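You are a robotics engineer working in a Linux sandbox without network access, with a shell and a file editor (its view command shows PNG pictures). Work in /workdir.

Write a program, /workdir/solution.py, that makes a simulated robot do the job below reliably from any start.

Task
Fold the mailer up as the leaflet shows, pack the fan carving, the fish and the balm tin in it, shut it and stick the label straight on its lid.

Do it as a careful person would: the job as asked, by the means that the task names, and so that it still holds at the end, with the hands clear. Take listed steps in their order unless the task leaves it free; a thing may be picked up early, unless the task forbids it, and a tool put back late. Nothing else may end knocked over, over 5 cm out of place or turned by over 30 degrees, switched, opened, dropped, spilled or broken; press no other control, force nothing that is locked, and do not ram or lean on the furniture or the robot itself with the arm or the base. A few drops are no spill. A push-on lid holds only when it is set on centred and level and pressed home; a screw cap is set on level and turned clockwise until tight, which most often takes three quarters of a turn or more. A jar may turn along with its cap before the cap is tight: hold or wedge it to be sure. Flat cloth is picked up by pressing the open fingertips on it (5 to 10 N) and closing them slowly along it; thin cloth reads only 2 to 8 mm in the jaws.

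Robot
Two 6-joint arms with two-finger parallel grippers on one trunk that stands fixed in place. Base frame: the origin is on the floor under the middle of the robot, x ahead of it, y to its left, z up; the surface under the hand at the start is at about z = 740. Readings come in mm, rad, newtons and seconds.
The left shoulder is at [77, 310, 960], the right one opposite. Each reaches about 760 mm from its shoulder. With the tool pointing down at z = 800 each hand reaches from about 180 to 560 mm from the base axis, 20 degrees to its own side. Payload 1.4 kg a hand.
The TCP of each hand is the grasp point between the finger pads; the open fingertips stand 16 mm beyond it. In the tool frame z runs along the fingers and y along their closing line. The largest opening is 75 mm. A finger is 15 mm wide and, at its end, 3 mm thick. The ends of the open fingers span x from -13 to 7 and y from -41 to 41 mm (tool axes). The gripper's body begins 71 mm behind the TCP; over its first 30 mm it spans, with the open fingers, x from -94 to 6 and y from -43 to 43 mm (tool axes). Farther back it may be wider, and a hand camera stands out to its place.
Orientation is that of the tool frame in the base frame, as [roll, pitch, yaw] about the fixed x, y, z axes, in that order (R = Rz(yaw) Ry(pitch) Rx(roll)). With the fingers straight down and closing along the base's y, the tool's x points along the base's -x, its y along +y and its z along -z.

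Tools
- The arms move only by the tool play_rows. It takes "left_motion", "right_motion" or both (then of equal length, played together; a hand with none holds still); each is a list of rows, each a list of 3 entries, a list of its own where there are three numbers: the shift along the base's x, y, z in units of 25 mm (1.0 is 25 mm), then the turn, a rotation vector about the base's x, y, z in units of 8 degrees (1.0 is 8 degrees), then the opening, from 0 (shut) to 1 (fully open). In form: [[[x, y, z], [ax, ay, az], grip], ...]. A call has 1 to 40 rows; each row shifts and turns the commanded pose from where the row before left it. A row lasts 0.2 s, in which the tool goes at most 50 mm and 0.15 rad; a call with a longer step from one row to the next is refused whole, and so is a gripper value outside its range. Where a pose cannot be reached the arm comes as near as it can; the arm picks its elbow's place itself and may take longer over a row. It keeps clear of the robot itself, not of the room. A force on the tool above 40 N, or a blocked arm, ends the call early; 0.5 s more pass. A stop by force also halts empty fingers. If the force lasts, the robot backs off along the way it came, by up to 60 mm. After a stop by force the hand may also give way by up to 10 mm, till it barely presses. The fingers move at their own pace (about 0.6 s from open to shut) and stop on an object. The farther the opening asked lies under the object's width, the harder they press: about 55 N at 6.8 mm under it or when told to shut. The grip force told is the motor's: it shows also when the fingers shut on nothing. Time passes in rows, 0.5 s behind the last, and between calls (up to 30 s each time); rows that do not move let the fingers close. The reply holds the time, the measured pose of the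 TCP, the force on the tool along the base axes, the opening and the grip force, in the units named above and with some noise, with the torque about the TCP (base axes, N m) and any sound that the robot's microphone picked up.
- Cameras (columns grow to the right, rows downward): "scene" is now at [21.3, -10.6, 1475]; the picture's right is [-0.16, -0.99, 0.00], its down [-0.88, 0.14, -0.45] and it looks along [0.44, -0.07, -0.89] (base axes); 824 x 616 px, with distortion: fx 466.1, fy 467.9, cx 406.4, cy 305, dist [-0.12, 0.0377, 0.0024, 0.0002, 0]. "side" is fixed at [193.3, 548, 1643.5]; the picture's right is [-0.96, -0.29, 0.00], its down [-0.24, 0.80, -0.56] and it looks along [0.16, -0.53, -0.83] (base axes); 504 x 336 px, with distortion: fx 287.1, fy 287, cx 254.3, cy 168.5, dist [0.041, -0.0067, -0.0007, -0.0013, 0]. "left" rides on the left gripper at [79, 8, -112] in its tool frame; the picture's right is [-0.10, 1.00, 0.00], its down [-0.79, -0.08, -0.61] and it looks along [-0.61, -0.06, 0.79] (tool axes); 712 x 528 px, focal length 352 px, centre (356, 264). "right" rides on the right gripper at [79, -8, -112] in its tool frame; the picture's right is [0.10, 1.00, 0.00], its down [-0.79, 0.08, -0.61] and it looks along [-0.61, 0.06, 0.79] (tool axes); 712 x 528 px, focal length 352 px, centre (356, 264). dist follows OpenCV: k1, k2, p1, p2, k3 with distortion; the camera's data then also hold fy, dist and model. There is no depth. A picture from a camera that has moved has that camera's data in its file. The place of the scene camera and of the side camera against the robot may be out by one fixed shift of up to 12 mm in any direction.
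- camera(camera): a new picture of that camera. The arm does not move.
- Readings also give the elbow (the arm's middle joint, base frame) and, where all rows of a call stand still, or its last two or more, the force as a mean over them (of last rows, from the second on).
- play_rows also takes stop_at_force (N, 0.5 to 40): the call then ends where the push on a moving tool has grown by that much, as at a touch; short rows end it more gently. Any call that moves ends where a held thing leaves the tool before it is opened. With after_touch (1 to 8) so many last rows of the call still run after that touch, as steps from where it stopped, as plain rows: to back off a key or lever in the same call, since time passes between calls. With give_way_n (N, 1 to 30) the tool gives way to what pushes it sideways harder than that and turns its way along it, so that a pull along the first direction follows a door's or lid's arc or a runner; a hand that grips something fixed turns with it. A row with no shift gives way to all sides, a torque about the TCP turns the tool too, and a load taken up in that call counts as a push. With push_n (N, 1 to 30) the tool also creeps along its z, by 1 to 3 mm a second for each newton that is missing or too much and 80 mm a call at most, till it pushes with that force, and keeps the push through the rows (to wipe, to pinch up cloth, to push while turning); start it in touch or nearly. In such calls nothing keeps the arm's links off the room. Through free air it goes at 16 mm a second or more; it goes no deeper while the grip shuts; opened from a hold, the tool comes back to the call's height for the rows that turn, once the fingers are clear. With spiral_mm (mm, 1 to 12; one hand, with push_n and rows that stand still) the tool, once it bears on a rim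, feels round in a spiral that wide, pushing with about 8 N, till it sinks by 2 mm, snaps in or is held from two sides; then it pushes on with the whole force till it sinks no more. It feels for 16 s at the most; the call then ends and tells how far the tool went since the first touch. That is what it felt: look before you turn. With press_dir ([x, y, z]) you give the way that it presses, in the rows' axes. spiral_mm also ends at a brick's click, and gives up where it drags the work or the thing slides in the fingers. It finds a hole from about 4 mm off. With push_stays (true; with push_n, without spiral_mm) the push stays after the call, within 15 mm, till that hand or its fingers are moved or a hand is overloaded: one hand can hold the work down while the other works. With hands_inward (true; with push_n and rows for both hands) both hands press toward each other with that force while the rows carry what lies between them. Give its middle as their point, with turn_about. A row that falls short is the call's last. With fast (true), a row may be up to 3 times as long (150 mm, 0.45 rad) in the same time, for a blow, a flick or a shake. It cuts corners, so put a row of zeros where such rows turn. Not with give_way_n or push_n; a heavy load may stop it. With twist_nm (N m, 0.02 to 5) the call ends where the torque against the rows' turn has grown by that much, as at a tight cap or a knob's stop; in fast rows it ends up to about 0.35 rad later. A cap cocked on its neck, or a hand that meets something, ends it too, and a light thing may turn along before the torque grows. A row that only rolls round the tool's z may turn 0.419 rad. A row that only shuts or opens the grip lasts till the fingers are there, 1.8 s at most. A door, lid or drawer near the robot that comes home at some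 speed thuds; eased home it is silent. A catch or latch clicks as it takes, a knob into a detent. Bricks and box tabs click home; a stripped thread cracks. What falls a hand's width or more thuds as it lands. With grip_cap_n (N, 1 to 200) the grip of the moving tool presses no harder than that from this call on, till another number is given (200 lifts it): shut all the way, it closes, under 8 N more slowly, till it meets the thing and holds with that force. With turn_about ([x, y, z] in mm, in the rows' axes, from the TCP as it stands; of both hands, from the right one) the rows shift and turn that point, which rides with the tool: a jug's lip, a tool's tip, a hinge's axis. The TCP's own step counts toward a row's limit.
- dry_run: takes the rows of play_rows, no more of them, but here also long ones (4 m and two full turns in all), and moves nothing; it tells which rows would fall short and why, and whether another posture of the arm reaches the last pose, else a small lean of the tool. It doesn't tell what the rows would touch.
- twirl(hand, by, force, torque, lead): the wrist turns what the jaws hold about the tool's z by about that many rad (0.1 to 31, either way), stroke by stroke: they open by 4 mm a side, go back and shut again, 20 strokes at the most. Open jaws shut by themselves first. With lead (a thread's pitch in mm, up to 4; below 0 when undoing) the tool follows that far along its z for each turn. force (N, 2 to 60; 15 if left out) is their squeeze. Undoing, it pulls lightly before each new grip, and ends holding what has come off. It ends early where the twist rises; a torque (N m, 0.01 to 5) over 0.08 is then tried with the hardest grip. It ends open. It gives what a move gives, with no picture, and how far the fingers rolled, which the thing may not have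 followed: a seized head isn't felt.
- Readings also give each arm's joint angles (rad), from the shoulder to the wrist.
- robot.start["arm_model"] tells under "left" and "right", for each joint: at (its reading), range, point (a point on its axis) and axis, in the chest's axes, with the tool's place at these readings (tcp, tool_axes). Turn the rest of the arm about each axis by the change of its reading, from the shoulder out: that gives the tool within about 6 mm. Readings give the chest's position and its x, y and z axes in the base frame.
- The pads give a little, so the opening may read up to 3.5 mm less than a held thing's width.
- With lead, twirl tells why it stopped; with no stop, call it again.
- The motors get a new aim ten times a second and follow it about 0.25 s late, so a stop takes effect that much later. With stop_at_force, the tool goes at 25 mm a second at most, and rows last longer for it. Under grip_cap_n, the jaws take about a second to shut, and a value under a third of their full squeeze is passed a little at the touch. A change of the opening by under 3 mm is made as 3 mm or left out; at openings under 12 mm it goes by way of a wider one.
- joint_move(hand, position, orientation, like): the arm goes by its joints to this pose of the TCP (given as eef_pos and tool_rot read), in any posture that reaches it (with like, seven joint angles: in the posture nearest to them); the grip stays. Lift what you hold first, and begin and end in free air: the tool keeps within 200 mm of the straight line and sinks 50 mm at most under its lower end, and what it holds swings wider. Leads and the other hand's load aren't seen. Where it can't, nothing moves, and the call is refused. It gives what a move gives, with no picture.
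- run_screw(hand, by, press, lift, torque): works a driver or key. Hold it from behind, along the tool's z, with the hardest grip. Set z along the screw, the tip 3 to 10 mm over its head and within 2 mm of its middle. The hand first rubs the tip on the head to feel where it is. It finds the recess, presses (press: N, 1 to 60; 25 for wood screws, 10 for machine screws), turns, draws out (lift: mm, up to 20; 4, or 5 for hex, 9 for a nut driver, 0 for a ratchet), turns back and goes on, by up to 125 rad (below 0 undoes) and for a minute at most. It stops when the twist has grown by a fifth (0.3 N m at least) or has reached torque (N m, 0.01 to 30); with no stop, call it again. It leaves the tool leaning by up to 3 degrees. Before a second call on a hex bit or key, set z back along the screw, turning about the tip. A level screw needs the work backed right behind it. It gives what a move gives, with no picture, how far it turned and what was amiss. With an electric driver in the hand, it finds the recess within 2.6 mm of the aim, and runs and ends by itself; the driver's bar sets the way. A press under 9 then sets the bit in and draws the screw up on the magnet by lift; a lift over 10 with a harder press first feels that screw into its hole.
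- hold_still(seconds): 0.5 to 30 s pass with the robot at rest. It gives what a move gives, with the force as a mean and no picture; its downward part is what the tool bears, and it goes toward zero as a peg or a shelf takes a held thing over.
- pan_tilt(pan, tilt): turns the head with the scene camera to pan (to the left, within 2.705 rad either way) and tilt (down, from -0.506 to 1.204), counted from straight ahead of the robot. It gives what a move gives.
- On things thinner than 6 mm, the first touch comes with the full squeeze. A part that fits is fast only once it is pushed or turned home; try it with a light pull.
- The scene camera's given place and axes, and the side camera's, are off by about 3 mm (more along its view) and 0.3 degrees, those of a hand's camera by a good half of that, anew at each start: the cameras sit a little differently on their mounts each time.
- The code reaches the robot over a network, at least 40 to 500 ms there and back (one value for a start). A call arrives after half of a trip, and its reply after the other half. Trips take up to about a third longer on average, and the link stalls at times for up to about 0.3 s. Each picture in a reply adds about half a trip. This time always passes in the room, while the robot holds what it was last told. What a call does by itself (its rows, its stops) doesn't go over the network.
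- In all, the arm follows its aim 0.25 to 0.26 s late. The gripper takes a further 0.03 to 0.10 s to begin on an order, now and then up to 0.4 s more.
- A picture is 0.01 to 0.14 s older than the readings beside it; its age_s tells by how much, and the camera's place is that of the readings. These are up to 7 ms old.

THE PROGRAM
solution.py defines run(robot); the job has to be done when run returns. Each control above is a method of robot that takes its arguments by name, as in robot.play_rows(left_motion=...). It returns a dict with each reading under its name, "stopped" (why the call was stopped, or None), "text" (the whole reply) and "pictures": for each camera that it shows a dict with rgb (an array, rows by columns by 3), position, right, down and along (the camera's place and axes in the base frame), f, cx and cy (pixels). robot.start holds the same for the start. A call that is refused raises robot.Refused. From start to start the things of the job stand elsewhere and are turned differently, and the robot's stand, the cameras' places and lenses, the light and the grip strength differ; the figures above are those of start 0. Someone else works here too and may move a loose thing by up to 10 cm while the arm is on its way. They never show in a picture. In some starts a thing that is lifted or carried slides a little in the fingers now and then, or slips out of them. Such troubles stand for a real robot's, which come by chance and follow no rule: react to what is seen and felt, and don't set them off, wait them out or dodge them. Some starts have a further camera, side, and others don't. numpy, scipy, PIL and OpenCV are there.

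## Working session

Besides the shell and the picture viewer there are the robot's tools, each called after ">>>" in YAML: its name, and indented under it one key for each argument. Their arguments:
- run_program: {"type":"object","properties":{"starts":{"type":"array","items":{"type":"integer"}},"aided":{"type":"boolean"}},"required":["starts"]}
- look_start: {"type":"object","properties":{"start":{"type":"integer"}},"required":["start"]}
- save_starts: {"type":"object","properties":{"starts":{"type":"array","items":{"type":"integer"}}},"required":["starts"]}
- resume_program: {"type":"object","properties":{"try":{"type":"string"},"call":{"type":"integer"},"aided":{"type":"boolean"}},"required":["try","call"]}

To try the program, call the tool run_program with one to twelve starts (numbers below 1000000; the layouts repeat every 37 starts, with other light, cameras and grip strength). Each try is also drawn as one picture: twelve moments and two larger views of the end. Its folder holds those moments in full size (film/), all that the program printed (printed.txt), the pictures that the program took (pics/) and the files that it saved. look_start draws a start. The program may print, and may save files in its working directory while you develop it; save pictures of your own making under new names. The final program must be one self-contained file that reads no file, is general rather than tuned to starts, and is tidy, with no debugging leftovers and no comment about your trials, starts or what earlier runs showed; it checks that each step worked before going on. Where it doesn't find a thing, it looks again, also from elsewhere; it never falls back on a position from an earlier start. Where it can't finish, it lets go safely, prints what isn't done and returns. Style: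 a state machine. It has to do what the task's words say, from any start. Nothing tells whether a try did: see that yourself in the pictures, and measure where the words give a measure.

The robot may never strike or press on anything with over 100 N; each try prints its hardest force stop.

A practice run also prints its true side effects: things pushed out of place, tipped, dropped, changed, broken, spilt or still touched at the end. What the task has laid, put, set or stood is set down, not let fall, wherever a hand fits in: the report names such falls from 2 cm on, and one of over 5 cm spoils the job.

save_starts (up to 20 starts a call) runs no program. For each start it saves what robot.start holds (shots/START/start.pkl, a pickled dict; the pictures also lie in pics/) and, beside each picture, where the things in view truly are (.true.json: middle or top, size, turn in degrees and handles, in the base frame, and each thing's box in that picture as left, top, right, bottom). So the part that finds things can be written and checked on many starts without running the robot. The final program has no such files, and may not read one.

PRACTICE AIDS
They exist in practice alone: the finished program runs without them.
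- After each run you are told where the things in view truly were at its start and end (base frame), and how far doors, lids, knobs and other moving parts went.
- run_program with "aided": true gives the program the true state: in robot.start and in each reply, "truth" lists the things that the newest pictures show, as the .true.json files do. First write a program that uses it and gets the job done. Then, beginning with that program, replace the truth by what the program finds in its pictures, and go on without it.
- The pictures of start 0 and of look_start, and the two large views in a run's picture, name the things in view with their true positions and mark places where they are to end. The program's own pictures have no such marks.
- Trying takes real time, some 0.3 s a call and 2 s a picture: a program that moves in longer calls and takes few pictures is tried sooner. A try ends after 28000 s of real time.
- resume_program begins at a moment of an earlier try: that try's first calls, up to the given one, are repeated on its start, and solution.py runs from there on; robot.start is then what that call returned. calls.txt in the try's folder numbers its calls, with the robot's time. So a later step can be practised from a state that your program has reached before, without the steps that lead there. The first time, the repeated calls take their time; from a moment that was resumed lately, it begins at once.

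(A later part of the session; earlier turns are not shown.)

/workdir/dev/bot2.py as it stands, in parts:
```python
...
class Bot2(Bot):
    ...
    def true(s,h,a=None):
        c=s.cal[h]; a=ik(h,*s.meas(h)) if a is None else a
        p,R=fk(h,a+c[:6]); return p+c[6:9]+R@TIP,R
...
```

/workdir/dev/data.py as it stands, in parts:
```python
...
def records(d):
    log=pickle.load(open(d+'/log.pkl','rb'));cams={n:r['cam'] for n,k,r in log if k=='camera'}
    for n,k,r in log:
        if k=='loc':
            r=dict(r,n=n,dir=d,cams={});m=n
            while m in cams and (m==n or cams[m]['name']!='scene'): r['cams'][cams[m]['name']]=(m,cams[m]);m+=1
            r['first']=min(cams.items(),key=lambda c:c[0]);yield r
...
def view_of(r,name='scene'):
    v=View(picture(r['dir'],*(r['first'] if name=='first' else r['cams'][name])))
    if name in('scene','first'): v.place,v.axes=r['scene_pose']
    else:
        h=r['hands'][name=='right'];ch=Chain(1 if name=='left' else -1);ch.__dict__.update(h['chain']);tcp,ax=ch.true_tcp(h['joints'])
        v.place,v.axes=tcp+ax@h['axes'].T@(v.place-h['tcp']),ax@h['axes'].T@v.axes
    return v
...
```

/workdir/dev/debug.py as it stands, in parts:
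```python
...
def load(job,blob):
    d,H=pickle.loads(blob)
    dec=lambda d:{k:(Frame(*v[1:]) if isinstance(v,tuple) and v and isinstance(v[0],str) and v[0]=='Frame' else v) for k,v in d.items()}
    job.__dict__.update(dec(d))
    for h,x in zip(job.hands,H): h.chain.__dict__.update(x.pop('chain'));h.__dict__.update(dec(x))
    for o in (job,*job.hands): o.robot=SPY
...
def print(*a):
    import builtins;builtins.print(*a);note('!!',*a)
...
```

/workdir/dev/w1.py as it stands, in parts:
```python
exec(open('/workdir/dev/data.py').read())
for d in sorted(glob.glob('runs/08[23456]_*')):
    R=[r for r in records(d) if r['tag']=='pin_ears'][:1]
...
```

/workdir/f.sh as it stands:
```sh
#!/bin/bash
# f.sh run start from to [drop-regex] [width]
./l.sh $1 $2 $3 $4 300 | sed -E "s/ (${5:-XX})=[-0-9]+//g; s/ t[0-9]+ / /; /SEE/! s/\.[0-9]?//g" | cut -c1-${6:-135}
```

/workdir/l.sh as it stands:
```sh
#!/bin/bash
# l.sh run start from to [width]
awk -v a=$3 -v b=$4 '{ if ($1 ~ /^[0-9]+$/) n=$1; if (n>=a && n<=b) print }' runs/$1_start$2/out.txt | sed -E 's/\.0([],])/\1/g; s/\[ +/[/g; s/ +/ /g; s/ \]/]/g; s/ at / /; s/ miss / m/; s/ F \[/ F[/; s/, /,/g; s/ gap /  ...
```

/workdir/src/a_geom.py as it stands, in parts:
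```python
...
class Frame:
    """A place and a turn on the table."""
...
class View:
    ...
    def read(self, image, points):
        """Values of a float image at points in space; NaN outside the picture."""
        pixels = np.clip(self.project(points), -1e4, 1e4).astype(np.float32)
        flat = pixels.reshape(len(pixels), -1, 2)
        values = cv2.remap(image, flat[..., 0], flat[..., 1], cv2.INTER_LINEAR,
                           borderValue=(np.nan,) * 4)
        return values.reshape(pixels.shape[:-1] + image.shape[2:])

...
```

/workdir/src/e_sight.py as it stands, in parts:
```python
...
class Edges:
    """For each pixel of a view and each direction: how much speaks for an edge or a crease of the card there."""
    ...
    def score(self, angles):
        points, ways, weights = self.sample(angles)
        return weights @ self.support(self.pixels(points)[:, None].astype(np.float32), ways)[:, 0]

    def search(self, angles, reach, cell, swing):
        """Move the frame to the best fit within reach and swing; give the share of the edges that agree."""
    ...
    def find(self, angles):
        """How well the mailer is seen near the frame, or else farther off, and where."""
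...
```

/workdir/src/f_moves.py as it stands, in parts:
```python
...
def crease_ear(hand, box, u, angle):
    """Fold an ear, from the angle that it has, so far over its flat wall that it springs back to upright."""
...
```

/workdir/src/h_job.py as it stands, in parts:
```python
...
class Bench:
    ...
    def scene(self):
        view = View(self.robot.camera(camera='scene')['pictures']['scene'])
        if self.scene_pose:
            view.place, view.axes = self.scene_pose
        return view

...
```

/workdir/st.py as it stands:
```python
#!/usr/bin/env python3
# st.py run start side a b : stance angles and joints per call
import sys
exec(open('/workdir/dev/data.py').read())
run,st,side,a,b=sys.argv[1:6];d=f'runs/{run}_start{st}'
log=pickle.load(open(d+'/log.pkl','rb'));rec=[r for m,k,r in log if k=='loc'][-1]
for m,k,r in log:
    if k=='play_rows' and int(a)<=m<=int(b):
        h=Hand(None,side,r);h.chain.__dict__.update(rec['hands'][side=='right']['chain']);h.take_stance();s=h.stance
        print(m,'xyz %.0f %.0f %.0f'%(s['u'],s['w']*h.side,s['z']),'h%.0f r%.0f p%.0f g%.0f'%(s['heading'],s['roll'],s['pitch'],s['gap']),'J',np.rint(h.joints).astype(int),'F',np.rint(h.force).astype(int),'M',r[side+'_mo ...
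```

```bash
cd /workdir && ./f.sh 086 67 732 775 'Ro|Rt|Ri|Rbe|Rfe' 140 | grep -v NEAR | tail -50
```

```text
732 pin_ears l [-62 149 131] m[-2 -0 1] F[3 -0 -0] p2 g0 | [383,9,744] -89 2 B=79 F=90 Lfe=90 Li=73
733 LOC 385 12 1 moved [0 -1] err [1 -0 -0] [28,40] 
733 FIT front=88/90;
== saved 733 -> lock_left_side t814
735 lift_side* l [-16 189 115] m[-1 -0 0] F[-3 -0 0] p15 g70 | [383,9,744] -89 2 B=79 Li=73 Lt=17
737 lift_side l [-15 200 56] m[-0 -1 -0] F[0 0 -3] p15 g70 | [382,10,744] -89 1 B=79 Lfe=90 Li=72 Lo=14 Lt=17
739 lift_side l [-15 207 52] m[-0 5 -3] F[-2 1 1] p15 g2 | [383,9,744] -89 2 B=79 Li=50 Lt=8
741 lift_side l [-18 115 126] m[-3 13 2] F[0 6 2] p28 g2 | [380,10,743] -88 2 B=79 Lfe=90 Li=39 Lt=8
743 lift_side l [-18 104 125] m[-3 3 0] F[-3 3 -0] p28 g40 | [380,10,743] -88 2 B=79 Lbe=90 Lfe=90 Li=58
745 lift_side l [-19 236 147] m[-4 1 -2] F[-0 0 0] p31 g40 | [380,10,743] -88 2 B=79 F=90 Li=58
746 LOC 381 11 2 moved [-3 -0] err [0 -1 -0] [43] 
746 FIT left outer=21/-0?;
748 roll_side* l [-6 214 155] m[-1 0 0] F[-3 -2 0] p24 g30 | [380,10,744] -88 2 B=79 F=90 Li=58
750 roll_side l [2 49 89] m[-2 -1 1] F[0 1 -4] p42 g65 | [382,8,743] -89 1 B=79 Lbe=96 Lfe=98 Li=108 Lo=28 Lt=33
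752 roll_side l [3 67 33] m[-1 -0 0] F[-3 1 3] p42 g34 | [381,8,743] -89 1 F=90 Lbe=96 Lfe=98 Li=126 Lo=17 Lt=39
754 lock_side l [18 89 25] m[-2 -0 0] F[-2 2 3] p42 g22 | [381,8,743] -89 1 B=78 Lbe=96 Lfe=98 Li=74 Lo=15 Lt=18
756 squeeze_side l [18 94 25] m[-2 -0 0] F[3 -2 0] p42 g2 | [382,8,743] -89 1 B=78 Lbe=91 Lfe=91 Li=74 Lo=15 Lt=18
758 squeeze_side l [18 94 25] m[-2 -0 0] F[2 -2 0] p42 g2 | [382,8,743] -89 1 B=78 Lbe=91 Lfe=91 Li=74 Lo=15 Lt=18
760 squeeze_side l [18 94 25] m[-2 -0 0] F[1 -2 0] p42 g2 | [382,8,743] -89 1 B=78 Lbe=91 Lfe=91 Li=74 Lo=15 Lt=18
762 lock_side l [18 92 25] m[-2 -1 0] F[-1 2 1] p42 g60 | [382,8,743] -89 1 B=78 Lbe=91 Lfe=91 Li=74 Lo=15 Lt=18
764 lock_side l [-51 188 125] m[-1 -1 0] F[3 -2 0] p18 g60 | [382,8,743] -89 1 B=78 F=90 Li=74 Lt=18
765 LOC 382 13 2 moved [0 2] err [-0 2 -0] [26,27] 
767 roll_side* l [-6 184 154] m[-1 0 -0] F[-3 -1 0] p24 g40 | [381,8,743] -89 1 B=78 F=90 Li=74 Lt=18
769 roll_side l [3 49 89] m[-1 -1 1] F[-1 0 -1] p42 g63 | [382,8,743] -89 1 B=78 Lbe=93 Lfe=95 Li=107 Lo=27 Lt=32
771 roll_side l [3 66 34] m[-1 -1 1] F[-2 0 3] p42 g34 | [381,8,743] -89 1 F=90 Lbe=94 Lfe=96 Li=125 Lo=17 Lt=38
773 lock_side l [18 87 26] m[-2 -2 1] F[0 -1 3] p42 g22 | [381,8,743] -89 1 B=78 Lbe=94 Lfe=96 Li=75 Lo=12 Lt=18
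775 squeeze_side l [20 92 25] m[-1 -2 0] F[2 -3 0] p42 g2 | [382,8,742] -89 1 B=78 Lbe=91 Lfe=91 Li=74 Lo=12 Lt=18
```

```bash
cd /workdir && for d in runs/08[2-6]_*; do awk -v d=$d '/Setback in (pin_ears|lock_left|raise_front)/{on=1;m=$4} on&&/grip_back_ear\* l/{match($0,/ B=[0-9]+( F=[0-9]+)?/);print d,m,substr($0,RSTART,RLENGTH);on=0}' $d/out.txt; done; grep -h "^[0-9]* LOC" runs/08[56]_*/out.txt >/dev/null; python3 - <<'E'
import glob,re
for d in sorted(glob.glob('runs/08[456]_*')):
    L=open(d+'/out.txt').read().split('\n');on=False;o=[]
    for l in L:
        if '-> pin_ears' in l: on=True
        elif '== saved' in l and on: break
        elif on and ' LOC ' in l: o.append(re.sub(r'\s+',' ',l.split('err')[1]).replace('BADLOC','').strip())
        elif on and 'FIT' in l: o.append(l.split('=')[1].split(';')[0])
    print(d[5:].replace('_start','/'),' '.join(o[1:5]))
E
```

```text
runs/082_start12 raise_front:  B=6
runs/082_start12 lock_left_side:  B=36 F=53
runs/082_start3 lock_left_side:  B=38 F=53
runs/082_start3 pin_ears:  B=41 F=53
runs/083_start21 raise_front:  B=18
runs/084_start5 raise_front:  B=16
runs/086_start11 lock_left_side:  B=39 F=53
runs/086_start53 pin_ears:  B=35 F=52
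runs/086_start53 lock_left_side:  B=38 F=52
runs/086_start53 pin_ears:  B=39 F=52
runs/086_start67 lock_left_side:  B=34 F=53
runs/086_start67 lock_left_side:  B=36 F=53
runs/086_start67 lock_left_side:  B=35 F=53
runs/086_start70 pin_ears:  B=37 F=52
084/1 [-2.2 0.2 -0.8] [47] 88/88 [-2.6 -0. -0.6] [49] 90/88
084/17 [-0.6 1.1 -0. ] [48] 88/90 [-0.8 0.8 0. ] [50] 88/90
084/18 [-2.5 -1.4 -0.3] [47] 88/89 [-0.9 -1.2 -0.4] [50] 88/89
084/19 [-0.2 0.2 0.6] [42] 88/89 [-0.1 0.4 0. ] [47] 88/89
084/22 [-2.5 -0.9 -0.4] [44] 88/89 [-1.1 -0.2 -0.1] [51] 88/89
084/27 [-0.1 0. -0.1] [44] 88/90 [-0.2 -0.3 -0. ] [47] 88/90
084/29 [-0.9 -1.8 -0. ] [48] 88/89 [-0.7 -1.4 0.1] [49] 88/89
084/36 [-1.3 -0.7 -0. ] [47] 88/89 [-1.2 -0.1 0.1] [49] 88/89
084/40 [-0.9 -1.5 -0. ] [47] 88/89 [-1. -1.4 -0.1] [47] 88/89
084/5 [-0.2 -0.7 -0.2] [43] 88/89 [-0.5 0.1 -0.4] [44] 88/89
084/58 [-0.3 0.5 -0.1] [46] 88/88 [-0.4 -0.1 -0.2] [46] 88/88
084/63 [-0.2 -1.9 0.1] [51] 88/88 [ 0.1 -2.2 0.1] [53] 87/88
085/0 [-0.1 -0.9 0.1] [50] 88/90 [ 0.1 -0.8 0.3] [49] 88/90
085/10 [-0.4 -1.5 0.1] [45] 88/92 [-0.8 -1.2 -0.1] [48] 90/92
085/11 [ 0.2 -0.7 0.1] [46] 88/89 [ 0. -0.8 0.1] [46] 88/89
085/13 [-0. -0.3 0.2] [47] 88/89 [ 0.3 -1.1 0.2] [48] 88/89
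085/14 [-0. -1.4 0.1] [43] 87/90 [-0.2 -1. -0. ] [45] 88/90
085/2 [-0.7 -0.6 -0.1] [45] 88/90 [-0.4 -1.2 -0.1] [46] 88/90
085/22 [-2. 0.2 -0.4] [44] 88/89 [-2.2 -0.2 -0.5] [47] 88/89
085/4 [-1.7 -0.3 -0.1] [45] 88/89 [-1.5 -0.4 -0.2] [46] 88/89
085/5 [-0.1 -1.1 -0.2] [45] 88/88 [-0. -0.9 0.1] [47] 88/89
085/6 [-1.2 -0.2 0.3] [45] 88/89 [-1.2 0.2 0.1] [46] 90/89
085/7 [-0.9 -1.7 0. ] [48] 88/89 [-0.7 -1.7 -0.1] [48] 88/89
085/9 [ 0.2 -0.5 0.2] [46] 87/88 [-0.6 -0.7 0.1] [50] 87/88
086/10 [-0.5 -0.8 0. ] [47] 88/89 [-0.7 -1.2 -0. ] [47] 88/89
086/11 [15.7 -1.1 -0. ] [23, 23] 57/91 BADFIT [25. 0.3 -1.3] [22, 18] 50/91 BADFIT
086/14 [ 0.8 -1.5 -0.1] [44] 88/91 [ 0.8 -0.3 -0.1] [44] 88/91
086/45 [-1.4 -0.9 -0.5] [43] 88/89 [-1. -1.2 -0.2] [45] 88/89
086/49 [-1.4 -1.1 0.1] [50] 88/89 [-1.3 -1.4 -0.3] [51] 90/90
086/52 [-2. 0.2 -0.2] [48] 88/90 [-0.3 0.4 -0.4] [52] 88/90
086/53 [10.1 -1.3 -1.1] [24, 27] 86/90 [ 6.2 -1.6 -0.5] [30, 30] 63/90 BADFIT
086/57 [-0.8 -2. -0.3] [45] 88/88 [-0.5 -1.2 -0.3] [49] 88/88
086/60 [-0.8 -0.5 0.2] [43] 88/90 [-0.7 -0.3 0.3] [46] 88/90
086/61 [-1.3 -0.6 0.3] [42] 88/90 [-1.5 -0.3 0. ] [44] 90/90
086/67 [-0.2 -1.5 -0.5] [44] 88/91 [ 0.9 -1.1 -0.3] [45] 90/91
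086/70 [-1.7 -1.9 -0.3] [46] 88/89 [-1.6 -1.5 -0.4] [48] 48/89 BADFIT
```

```bash
cd /workdir && cat > dev/w2.py <<'E'
exec(open('/workdir/dev/data.py').read())
A=[];B=[]
for d in sorted(glob.glob('runs/08[23456]_*')):
    R=list(records(d))
    for i,r in enumerate(R):
        last=r['tag']=='pin_ears' and (i+1==len(R) or R[i+1]['tag']!='pin_ears') and r['folds']['back']>80
        if last or 45<r['all']['front']<60:
            F=dict(r['folds'],front=88);E=Edges(view_of(r),Frame(*r['old']));s,E.frame=E.find(F)
            sc={a:E.score({**F,'front':a}) for a in np.arange(40,92,1.5)}
            v=max(x for a,x in sc.items() if a<65)-max(x for a,x in sc.items() if a>83)
            (A if last else B).append('%.1f'%v+('(%s)'%d[5:] if last and v>-1 else ''))
print(*A);print(*B)
E
python3 dev/w2.py
```

```text
-4.9 -2.1 -12.5 -4.4 -7.3 -7.3 -6.5 -5.3 -2.2 -6.8 -6.5 -4.1 -3.8 -3.1 -6.6 -6.3 -3.5 -10.1 -1.4 -4.7 -6.4 -5.6 -6.4 -3.1 -5.8 -4.4 -7.8 -7.9 -4.1 -5.6 -3.3 -7.7 -7.6 -8.6 -5.8 -6.1 -2.8 -4.8 -5.2 -5.6 -6.1 -10.2 -4.1 -7.7 -5.3 -4.8 -7.1 -1.8 -3.4 -5.8 -5.7 -3.5 -2.8 -1.5 -4.9 -1.6 -8.5 -8.8 -6.4 -6.4 -7.1 -5.8 -8.5 -6.0 0.3(086_start70) -4.6
-5.7 -0.1 11.4 15.7 0.4 4.1 2.6 8.4 8.3 8.1 9.8 11.0 9.1 9.6 -2.9 12.8 12.9 -10.0 -5.5 7.5 13.7 14.1 12.3 6.8 6.8 13.5 13.2 8.9 8.6 11.2 12.7 8.1 7.7 11.9 14.2 10.5 12.0 17.3 16.0 16.5 8.6 9.8 18.2 17.0 19.2 11.3 10.3 17.4 14.5 16.4 13.5 13.7
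```

```bash
cd /workdir && ./f.sh 086 14 96 128 'XX' 140 | tail -40; ./f.sh 086 14 205 275 'XX' 140 | tail -50
```

```text
101 start_side r [-12 249 44] m[-0 -0 -0] F[-4 0 0] p3 g73 | [281,-20,741] -86 0 
103 feel_edge r [-15 261 18] m[-3 1 -1] F[-0 0 2] p2 g73 | [281,-20,741] -86 0 
105 touch_down r [-13 260 5] m[-1 0 -1] F[-0 0 3] p3 g73 | [281,-20,741] -86 0 
 NEAR 107 right feeder 11 step 2/3 finger
107 touch_down r [-12 261 -0] m[-0 1 -0] F[-2 1 10] p3 g73 | [281,-20,741] -86 0 
 NEAR 109 right feeder 11 step 0/1 finger
109 touch_down r [-12 260 -0] m[-0 0 0] F[0 -0 14] p3 g73 | [281,-20,741] -86 0 
 NEAR 111 right feeder 11 step 0/8 finger
111 feel_edge r [-12 256 -0] m[-0 3 1] F[0 -8 11] p3 g73 | [281,-20,741] -86 0 
 NEAR 113 right feeder 11 step 0/2 finger
113 feel_edge r [-12 250 -0] m[-0 -2 0] F[2 -6 3] p2 g73 | [281,-20,741] -86 0 
 NEAR 115 right feeder 11 step 0/2 finger
115 feel_edge r [-12 248 0] m[-0 -4 0] F[2 -3 0] p2 g73 | [281,-20,741] -86 0 
 NEAR 117 right feeder 12 step 0/33 finger
119 lift_by_edge r [-13 183 69] m[-1 2 -4] F[-1 -1 0] p2 g73 | [281,-20,741] -86 0 Ri=9 Rt=-1
121 lift_by_edge r [-11 191 83] m[0 0 -0] F[1 1 -2] p3 g73 | [281,-21,741] -86 0 Ri=9 Rt=-1
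123 start_side r [-19 203 103] m[0 -1 -1] F[0 2 -1] p3 g73 | [281,-21,741] -86 0 Ri=9 Rt=-1
124 LOC 296 -24 5 moved [-0 -0] err [-0 1 -0] [40] 
125 FIT right inner=26/9 BADFIT;
127 crease_ear* r [-84 161 77] m[-0 1 -2] F[-2 -2 0] p-14 g60 | [281,-21,741] -86 0 Ri=9 Rt=-1
205 feel_edge l [-6 257 19] m[-2 0 -0] F[-0 -1 1] p0 g73 | [282,-22,741] -86 0 Rbe=90 Rfe=90
207 touch_down l [-4 257 6] m[-0 0 -0] F[-0 -1 2] p1 g73 | [283,-22,741] -86 0 Rbe=90 Rfe=90
209 touch_down l [-4 256 -0] m[-0 -0 -0] F[0 0 4] p0 g73 | [283,-22,741] -86 0 Rbe=90 Rfe=90
211 touch_down l [-4 256 -0] m[-0 -0 0] F[3 -0 9] p0 g73 | [283,-22,741] -86 0 Rbe=90 Rfe=90
213 feel_edge l [-4 245 -0] m[-0 -4 1] F[-2 10 4] p0 g73 | [283,-21,741] -86 0 Rbe=90 Rfe=90
215 feel_edge l [-4 245 0] m[-0 -4 1] F[3 6 -2] p0 g73 | [283,-21,741] -86 0 Rbe=90 Rfe=90
219 lift_by_edge l [-3 197 68] m[0 16 -2] F[-1 5 4] p1 g73 | [283,-21,741] -86 0 Li=61 Lt=12 Rbe=90 Rfe=90
221 lift_by_edge l [-4 193 79] m[0 2 -0] F[2 -1 -0] p1 g73 | [283,-21,741] -86 0 Li=28 Lt=1 Rbe=90 Rfe=90
223 start_side l [-18 206 104] m[1 1 -0] F[2 -1 0] p1 g73 | [283,-21,741] -86 0 Li=28 Lt=1 Rbe=90 Rfe=90
224 LOC 297 -28 5 moved [0 -1] err [-0 -1 -0] [38] 
225 FIT left inner=34/28 BADFIT;
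227 crease_ear* l [-84 161 80] m[-0 1 0] F[-1 1 -0] p-14 g60 | [283,-21,741] -86 0 Li=28 Lt=1 Rbe=90 Rfe=90
229 feel_edge l [-87 161 21] m[-3 1 1] F[-1 0 0] p-14 g60 | [283,-21,741] -86 0 Li=28 Lt=1 Rbe=90 Rfe=90
231 touch_down l [-85 159 6] m[-1 -0 -0] F[-0 1 2] p-14 g60 | [283,-21,741] -86 0 Li=28 Lt=1 Rbe=90 Rfe=90
233 touch_down l [-85 158 -0] m[-1 -0 0] F[1 0 7] p-14 g60 | [283,-21,741] -86 0 Li=28 Lt=1 Rbe=90 Rfe=90
235 touch_down l [-85 159 -0] m[-1 -0 1] F[1 0 11] p-14 g60 | [283,-21,741] -86 0 Li=28 Lt=1 Rbe=90 Rfe=90
237 feel_edge l [-86 150 0] m[-2 -2 3] F[4 8 5] p-14 g60 | [283,-21,741] -86 0 Li=28 Lt=1 Rbe=90 Rfe=90
239 feel_edge l [-85 149 0] m[-1 -2 2] F[-0 10 -0] p-14 g60 | [283,-21,741] -86 0 Li=28 Lt=1 Rbe=90 Rfe=90
241 feel_edge l [-85 149 1] m[-1 -2 2] F[-1 8 -1] p-14 g60 | [283,-21,741] -86 0 Lfe=1 Li=28 Lt=1 Rbe=90 Rfe=90
243 lift_by_edge l [-84 122 49] m[-0 7 -2] F[-2 6 5] p-13 g60 | [283,-21,741] -85 0 Lfe=60 Li=28 Lt=1 Rbe=90 Rfe=90
245 lift_by_edge l [-83 129 56] m[0 3 -1] F[1 -2 -1] p-13 g60 | [283,-21,741] -85 0 Lfe=28 Li=28 Lt=1 Rbe=90 Rfe=90
247 crease_ear l [-84 106 33] m[-0 11 -4] F[1 3 -6] p-13 g30 | [283,-21,741] -85 0 Lfe=71 Li=28 Lt=1 Rbe=90 Rfe=90
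 STOP 249 stopped in row 9 (left hand): the force on the tool passed its limit 40 N (the readings are from after the stop); the commanded po
249 crease_ear l [-97 96 1] m[-13 1 -36] F[0 1 -0] p-15 g20 | [283,-21,741] -85 0 Lfe=74 Li=28 Lt=1 Rbe=90 Rfe=90
!! Setback in crease_flaps: stopped in row 9 (left hand): the force on the tool passed its limit 40 N (the readings are from after the stop)
== saved 249 -> recover t341
251 let_go l [193 44 6] m[0 -5 2] F[3 -0 2] p-16 g36 | [283,-21,741] -85 0 Lfe=74 Li=28 Lt=1 Rbe=90 Rfe=90
253 let_go l [195 50 148] m[2 -0 -1] F[0 1 -2] p-15 g36 | [283,-21,741] -86 0 Lfe=41 Lt=1 Rbe=90 Rfe=90 Ri=9
255 let_go l [193 188 150] m[0 -2 -0] F[2 -0 -1] p-15 g36 | [283,-21,741] -86 0 Lfe=41 Li=28 Rbe=90 Rfe=90 Ri=9
257 let_go r [284 73 2] m[0 0 0] F[-4 -4 12] p-0 g74 | [283,-21,741] -86 0 Lfe=41 Li=28 Rbe=90 Rfe=90 Ri=9
259 let_go r [283 73 147] m[0 0 -2] F[-0 -0 -2] p-0 g74 | [283,-21,741] -86 0 Lfe=41 Li=28 Lt=1 Rbe=90 Rfe=90
261 let_go r [281 214 146] m[-2 1 -3] F[-1 1 -1] p-0 g74 | [283,-21,741] -86 0 Lfe=41 Li=28 Lt=1 Rbe=90 Rfe=90 Ri=9
263 recover* l [300 448 180] m[0 -2 0] F[-3 -3 -2] p0 g36 | [283,-21,741] -86 0 Rbe=90 Rfe=90 Ri=9
267 fly r [300 450 180] m[0 0 0] F[-1 0 -0] p-0 g74 | [283,-21,741] -86 0 Li=28 Lt=1 Ri=9
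267 recover* r [300 450 180] m[0 0 0] F[-1 0 -0] p-0 g74 | [283,-21,741] -86 0 Li=28 Lt=1 Ri=9
268 FIT
== saved 268 -> square_blank t373
== saved 268 -> crease_flaps t373
270 crease_flaps* l [-0 198 110] m[-0 -2 0] F[2 1 -0] p1 g0 | [283,-21,741] -86 0 Lfe=41 Li=28 Lt=1
272 crease_flaps* r [-15 47 89] m[-0 -0 -0] F[3 1 -0] p0 g74 | [283,-21,741] -86 0 Lfe=41 Li=28 Lt=1 Rbe=90 Rfe=90
274 press_down r [-16 48 1] m[-1 0 -0] F[-6 -6 27] p-1 g73 | [283,-21,741] -86 0 Li=28 Lt=1 Rbe=90 Rfe=90 Ri=9
275 LOC 298 -26 5 moved [-0 -0] err [0 -0 -0] [41] 
```

```bash
cd /workdir && python3 - <<'E'
import glob,re
for d in sorted(glob.glob('runs/08[456]_*')):
    L=open(d+'/out.txt').read().split('\n');o=[];k=0;x=''
    for l in L:
        m=re.match(r'\d+ crease_ear(\*?) ([lr])',l)
        if ' LOC ' in l and not o: x=' '.join(l.split()[2:5])
        if m:
            k=0 if m[1] else k+1
            if k==1:
                at=re.search(r'at \[(.*?)\]',l)[1].split();ms=re.search(r'miss \[(.*?)\]',l)[1].split();n=m[2].upper()+('fe' if float(at[0])<0 else 'be')
                o.append('%s %.0f,%.0f %s'%(n[:2],float(ms[1]),float(ms[2]),(re.search(n+r'=(\d+)',l) or '??')[1]))
    print(d[5:].replace('_start','/').ljust(7),x.ljust(12),' | '.join(o))
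E
./f.sh 086 14 276 300 'Rbe|Rfe|Ri|Lt' 140
python3 - <<'E'
import json,glob
for i in range(37):
    t=json.load(open(glob.glob(f'/workdir/shots/{i}/pics/*scene.true.json')[0]));t=t if isinstance(t,list) else t['things']
    m=[x for x in t if x['name']=='mailer'][0]
    print(i,[(x['name'],int(x['centre'][0]),int(x['centre'][1]-m['centre'][1]),int(x['foot_top_z'][1]-740)) for x in t if 'foot_top_z' in x and x['foot_top_z'][1]>820 and abs(x['centre'][1]-m['centre'][1])<520 and x['centre'][0]<520],end=' ')
E
```

```text
084/1   359 -60 -2   Rf 3,-1 85 | Rb 4,-3 82 | Lf 4,-1 80 | Lb 6,-4 75
084/17  344 -58 4    Rf 4,-2 87 | Rb 4,-3 83 | Lf 6,-1 81 | Lb 6,-2 77
084/18  349 -79 -3   Rf 4,-0 90 | Rb 4,-1 86 | Lf 4,-2 84 | Lb 5,-2 78
084/19  295 41 4     Rf 2,-0 92 | Rb 4,-2 83 | Lf 4,-1 89 | Lb 6,-2 80
084/22  345 35 -1    Rf 4,-2 90 | Rb 6,-3 82 | Lf 3,-2 83 | Lb 5,-3 79
084/27  342 30 -1    Rf 4,0 84 | Rb 5,-1 82 | Lf 4,-0 83 | Lb 6,-4 75
084/29  324 -166 -2  Rf 5,-1 85 | Rb 3,-0 85 | Lf 5,-2 86 | Lb -1,1 ? | Lb 6,-2 81
084/36  347 -55 0    Rf 4,-1 88 | Rb 4,-3 83 | Lf 3,-4 88 | Lb 5,-5 79
084/40  347 -174 1   Rf 4,-1 86 | Rb 3,-1 87 | Lf 4,-2 83 | Lb 4,-2 84
084/5   323 -15 2    Rf 4,-1 87 | Rb 6,-3 80 | Lf 2,-0 89 | Lb 5,-4 81
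084/58  298 -14 -3   Rf 2,0 89 | Rb 5,-2 81 | Lf 4,-2 90 | Lb 7,-5 76
084/63  358 -112 -1  Rf 4,-1 86 | Rb 4,-1 83 | Lf 5,-0 83 | Lb 5,-1 81
085/0   303 -124 -0  Rf 5,-2 84 | Rb 5,-1 82 | Lf 4,-1 86 | Lb 3,-2 85
085/10  345 -10 -5   Rf 2,0 91 | Rb 5,-3 82 | Lf 5,-2 82 | Lb 8,-2 74
085/11  327 -17 4    Rf 4,-2 87 | Rb 5,-3 79 | Lf 6,-4 79 | Lb 7,-5 75
085/13  350 -58 -0   Rf 4,-1 88 | Rb 6,-1 81 | Lf 2,-1 88 | Lb 5,-2 80
085/14  297 -27 5    Rf 2,-3 88 | Rb 3,-4 84 | Lf 11,-4 71 | Lf 11,-4 71 | Lf 12,-4 72 | Lf 10,-3 76 | Lb 7,-2 78
085/2   348 -18 0    Rf 4,-2 85 | Rb 5,-4 81 | Lf 3,-1 86 | Lb 5,-1 81
085/22  350 33 -2    Rf 4,-2 89 | Rb 6,-2 84 | Lf 3,-3 82 | Lb 7,-3 74
085/4   315 -13 -3   Rf 3,0 88 | Rb 5,-2 80 | Lf 3,-1 84 | Lb 4,-1 80
085/5   324 -16 2    Rf 2,-1 89 | Rb 4,-2 82 | Lf 3,-1 88 | Lb 5,-3 82
085/6   349 -21 -5   Rf 3,-0 90 | Rb 5,-2 82 | Lf 4,-1 89 | Lb 5,-1 79
085/7   348 -15 -3   Rf 5,-1 87 | Rb 7,-2 81 | Lf 3,-0 84 | Lb 6,-1 75
085/9   346 -26 -4   Rf 3,-0 89 | Rb 4,-1 84 | Lf 6,-1 82 | Lb 6,-2 78
086/10  345 -10 -5   Rf 2,0 90 | Rb 6,-2 82 | Lf 4,-2 81 | Lb 6,-3 76
086/11  326 -17 4    Rf 5,-2 84 | Rb 7,-3 76 | Lf 5,-1 81 | Lb 6,-3 77
086/14  296 -24 5    Rf 4,-1 88 | Rb 4,-3 84 | Lf 12,-5 71 | Lf 3,-2 122 | Lb 4,-1 82
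086/45  295 -19 -0   Rf 3,0 88 | Rb 6,-3 80 | Lf 4,-2 85 | Lb 5,-4 80
086/49  355 -71 -2   Rf -3,0 94 | Rb 0,-1 91 | Lf 4,-0 81 | Lb 6,-3 77
086/52  346 -68 -1   Rf 4,-0 88 | Rb 5,-2 83 | Lf 2,-1 88 | Lb 5,-2 82
086/53  304 -19 -0   Rf 4,0 91 | Rb 7,-2 80 | Lf 2,-1 88 | Lb 4,-2 82
086/57  318 -174 -0  Rf 5,-1 84 | Rb 4,-3 86 | Lf 9,-2 74 | Lb 35,-2 45
086/60  312 -28 -3   Rf 2,-1 90 | Rb 4,-2 83 | Lf 2,-2 87 | Lb 5,-3 80
086/61  297 -11 -1   Rf 4,-1 87 | Rb 6,-2 80 | Lf 2,-2 85 | Lb 4,-3 82
086/67  294 -13 0    Rf 3,0 89 | Rb 4,-1 86 | Lf 4,-2 89 | Lb 6,-4 79
086/70  349 -104 -2  Rf 2,-1 91 | Rb 4,-3 85 | Lf 6,-3 84 | Lb 6,-2 79
277 crease_ear* l [-83 158 80] m[0 -1 0] F[0 0 2] p-13 g60 | [283,-21,741] -86 0 Lfe=41 Li=28
279 feel_edge l [-86 157 21] m[-2 -1 1] F[0 0 1] p-14 g60 | [284,-21,741] -86 0 Lfe=41 Li=28
281 touch_down l [-84 156 6] m[-0 -3 -0] F[-0 0 2] p-14 g60 | [284,-21,741] -86 0 Lfe=41 Li=28
283 touch_down l [-84 156 -0] m[-0 -3 0] F[0 0 7] p-14 g60 | [284,-20,741] -85 0 Lfe=41 Li=28
285 touch_down l [-85 155 -0] m[-1 -3 1] F[1 1 11] p-14 g60 | [284,-20,741] -85 0 Lfe=41 Li=28
287 feel_edge l [-81 125 0] m[2 -26 3] F[1 1 4] p-14 g60 | [284,-20,741] -85 0 Lfe=46 Li=28
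289 feel_edge l [-79 123 0] m[4 -28 2] F[2 -1 -2] p-13 g60 | [284,-20,741] -85 0 Lfe=48 Li=28
291 lift_by_edge l [-74 111 42] m[9 -3 -7] F[-2 6 -1] p-11 g60 | [284,-20,741] -86 0 Lfe=72 Li=28
293 lift_by_edge l [-81 125 55] m[2 -0 -1] F[2 -3 -1] p-13 g60 | [284,-20,741] -85 0 Lfe=72 Li=28
295 crease_ear l [-83 98 36] m[0 3 -1] F[0 1 -3] p-13 g29 | [285,-20,741] -86 0 Lfe=122 Li=28
297 crease_ear l [-83 55 9] m[0 1 1] F[-1 5 9] p-13 g19 | [285,-20,741] -86 0 Lfe=172
299 crease_ear l [-81 126 90] m[2 -3 0] F[0 0 -2] p-13 g19 | [285,-20,741] -86 0 Lfe=91 Li=28
300 LOC 299 -25 5 moved [0 1] err [-0 0 -0] [37] 
0 [] 1 [] 2 [] 3 [] 4 [] 5 [] 6 [] 7 [] 8 [] 9 [] 10 [] 11 [] 12 [] 13 [] 14 [] 15 [] 16 [] 17 [] 18 [] 19 [] 20 [] 21 [] 22 [] 23 [] 24 [] 25 [] 26 [] 27 [] 28 [] 29 [] 30 [] 31 [] 32 [] 33 [] 34 [] 35 [] 36 [] 
```

```bash
cd /workdir && grep -n "crease_ear l\|crease_ear\* l\|SHORT\|FIT left front" runs/085_start14/out.txt | sed -E 's/ (Rbe|Rfe|Ri|Rt|Lt|Li)=[-0-9]+//g' | cut -c1-170 | tail -26; grep -h "crease_ear l" runs/086_start{45,61,67}/out.txt | sed -E 's/ (Rbe|Rfe|Ri|Rt|Lt|Li)=[-0-9]+//g' | cut -c1-170 | awk 'NR%6==1'; ./st.py 086 14 left 243 249;  grep -h -B3 -A4 "crease_ear l.*Lbe=45" runs/086_start57/out.txt | sed -E 's/ (Rbe|Rfe|Ri|Rt|Lt)=[-0-9]+//g' | cut -c1-170
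```

```text
125:  SHORT 293 left lean 0 left hand would fall short: row 2 (row 2: the arm would meet the robot's body; short by 8.0 mm and 0.0 rad; no clear posture reaches the last 
126:  SHORT 294 left lean 0 left hand would fall short: row 2 (row 2: the arm would meet the robot's body; short by 7.0 mm and 0.0 rad; no clear posture reaches the last 
141:325 crease_ear* l t417 at [-83.  161.3  80.3] miss [1.  1.3 0.3] F [-0.8  1.5  1.4] p-13 gap 60.0 | [283.0, -23.0, 741.0] -86.0 0
150:343 crease_ear l t442 at [-83.8 106.1  34. ] miss [ 0.2 11.1 -4. ] F [-1.2  4.9 -5.6] p-13 gap 30.0 | [283.0, -23.0, 741.0] -85.0 0 Lfe=71
151:345 crease_ear l t449 at [-97.5  93.3   0.9] miss [-13.5  38.9  -6.2] F [ 1.9 15.5 13.7] p-16 gap 20.7 | [283.0, -23.0, 741.0] -85.0 0 Lfe=73
152:347 crease_ear l t452 at [-82.1 128.1  89.8] miss [ 1.9 -1.9 -0.2] F [ 1.1  0.2 -2.5] p-13 gap 19.8 | [284.0, -22.0, 741.0] -85.0 0 Lfe=41
154:349 FIT left front ear=42/41;
155:351 crease_ear* l t457 at [-84.2 159.7  79.9] miss [-0.2 -0.3 -0.1] F [-3.3  2.5 -0.2] p-14 gap 59.7 | [284.0, -22.0, 741.0] -85.0 0 Lfe=41
156:353 crease_ear l t462 at [-83.7 106.3  33.9] miss [ 0.3 11.3 -4.1] F [-0.2  3.5 -4.4] p-13 gap 30.0 | [284.0, -22.0, 741.0] -85.0 0 Lfe=71
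157:355 crease_ear l t468 at [-97.1  94.2   0.6] miss [-13.1  39.8  -6.5] F [ 1.2 16.7 16.6] p-15 gap 20.5 | [284.0, -22.0, 741.0] -85.0 0 Lfe=74
158:357 crease_ear l t472 at [-82.3 128.4  89.4] miss [ 1.7 -1.6 -0.6] F [ 1.2 -0.1 -2.2] p-13 gap 19.6 | [284.0, -22.0, 741.0] -85.0 0 Lfe=42
160:359 FIT left front ear=42/42;
161:361 crease_ear* l t476 at [-84.6 160.7  79.7] miss [-0.6  0.7 -0.3] F [-2.3  1.9  0.8] p-14 gap 59.5 | [284.0, -22.0, 741.0] -85.0 0 Lfe=42
162:363 crease_ear l t481 at [-84.3 106.8  33.7] miss [-0.3 11.8 -4.3] F [ 0.5  5.4 -5.3] p-13 gap 29.8 | [284.0, -22.0, 741.0] -85.0 0 Lfe=72
163:365 crease_ear l t488 at [-98.6  94.    0.9] miss [-14.6  39.6  -6.2] F [-0.6 15.9 12.8] p-15 gap 20.5 | [284.0, -22.0, 741.0] -85.0 0 Lfe=76
164:367 crease_ear l t491 at [-82.6 127.5  88.5] miss [ 1.4 -2.5 -1.5] F [ 1.2  0.9 -2. ] p-13 gap 19.6 | [285.0, -22.0, 741.0] -85.0 0 F=1 Lfe=50
166:369 FIT left front ear=45/50;
167:371 crease_ear* l t495 at [-83.9 159.2  79.7] miss [ 0.1 -0.8 -0.3] F [-2.2  3.2  0.1] p-14 gap 59.7 | [285.0, -22.0, 741.0] -85.0 0 F=1 Lfe=50
168:373 crease_ear l t500 at [-83.5 104.9  34.8] miss [ 0.5  9.9 -3.2] F [ 1.6  3.2 -6.2] p-13 gap 29.8 | [285.0, -22.0, 741.0] -85.0 0 F=1 Lfe=76
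169:375 crease_ear l t507 at [-85.1  58.1   8.8] miss [-1.1  3.7  1.7] F [ 2.3  5.  10.2] p-13 gap 19.8 | [285.0, -22.0, 741.0] -85.0 0 Lfe=172
170:377 crease_ear l t510 at [-83.9 127.6  90.1] miss [ 0.1 -2.4  0.1] F [ 2.3  0.1 -2.7] p-13 gap 19.8 | [285.0, -22.0, 741.0] -85.0 0 Lfe=91
172:379 FIT left front ear=92/91;
177:388 crease_ear* l t524 at [ 87.7 160.6  81.3] miss [-0.3  0.6  1.3] F [-5.2  1.3  0. ] p0 gap 59.9 | [285.0, -21.0, 742.0] -86.0 0
186:406 crease_ear l t550 at [ 86.7 101.9  36.1] miss [-1.3  6.9 -1.9] F [ 1.5  1.3 -4.3] p2 gap 30.0 | [286.0, -21.0, 742.0] -85.0 0 Lbe=78
187:408 crease_ear l t557 at [88.  56.2  8.3] miss [-0.   1.8  1.2] F [-0.9  1.2  2.8] p3 gap 20.3 | [286.0, -21.0, 742.0] -85.0 0 Lbe=171
188:410 crease_ear l t560 at [ 89.4 128.2  89.6] miss [ 1.4 -1.8 -0.4] F [ 0.   0.4 -2. ] p1 gap 20.3 | [286.0, -21.0, 742.0] -85.0 0 Lbe=90
248 crease_ear l t326 at [-84.7  98.6  35.9] miss [-0.7  3.6 -2.1] F [ 0.5  1.4 -5.1] p-15 gap 30.3 | [292.0, -21.0, 741.0] -90.0 0 F=1 Lfe=85
293 crease_ear l t299 at [-84.6  97.2  35.6] miss [-0.6  2.2 -2.4] F [ 1.9  1.6 -4.9] p-15 gap 30.7 | [303.0, -15.0, 741.0] -90.0 0 Lfe=85
288 crease_ear l t279 at [-85.5  98.6  35.8] miss [-1.5  3.6 -2.2] F [ 0.4  1.3 -4.9] p-15 gap 30.1 | [294.0, -15.0, 741.0] -91.0 0 Lfe=89
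243 xyz 205 58 51 h-5 r2 p-14 g60 J [-46  25  29  43 -13 -47] F [-2  6  6] M [0.16, -0.04, -0.07]
245 xyz 206 65 58 h-4 r3 p-13 g60 J [-45  23  31  43 -13 -45] F [ 2 -2 -2] M [-0.01, -0.06, 0.03]
247 xyz 205 57 38 h-4 r19 p-13 g30 J [-40  21  43  23 -24 -39] F [ 1  3 -7] M [-0.12, 0.01, 0.02]
249 xyz 193 51 4 h-4 r15 p-16 g20 J [-43  30  41  20 -23 -42] F [0 2 0] M [-0.09, 0.03, 0.04]
317 feel_edge l t319 at [ 85.  148.    1.9] miss [-3.  -4.5  2.7] F [-3.9 10.2 -0.6] p-0 gap 60.9 | [321.0, -171.0, 741.0] -90.0 0 Li=27
319 lift_by_edge l t324 at [ 87.9 110.1  37.4] miss [ -0.1  -4.8 -14.1] F [ 8.4 -7.  -1.7] p3 gap 60.3 | [321.0, -171.0, 741.0] -90.0 0 Lbe=11
321 lift_by_edge l t325 at [ 88.6 125.2  57.5] miss [ 0.6 -0.3 -0.6] F [ 6.6 -6.5 -1. ] p2 gap 60.3 | [321.0, -171.0, 741.0] -90.0 0 Lbe=11 Li=27
323 crease_ear l t329 at [ 85.  130.4  36.2] miss [-3.  35.4 -1.8] F [ 1.1 12.7  9.3] p-1 gap 30.4 | [321.0, -171.0, 741.0] -90.0 0 Lbe=45 Li=27
325 crease_ear l t335 at [88.  56.4  9.1] miss [0. 2. 2.] F [-5.3  6.6  4.6] p-0 gap 20.2 | [321.0, -171.0, 741.0] -90.0 0 Lbe=172
327 crease_ear l t338 at [ 89.6 128.5  91. ] miss [ 1.6 -1.5  1. ] F [-6.4  6.4  1.2] p0 gap 20.2 | [321.0, -171.0, 741.0] -90.0 0 Lbe=83 Li=27
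328 LOC 319 -175 -0 moved [0. 0.] err [ 1.  -0.3 -0.2] [41] 
329 FIT left back ear=88/83;
```

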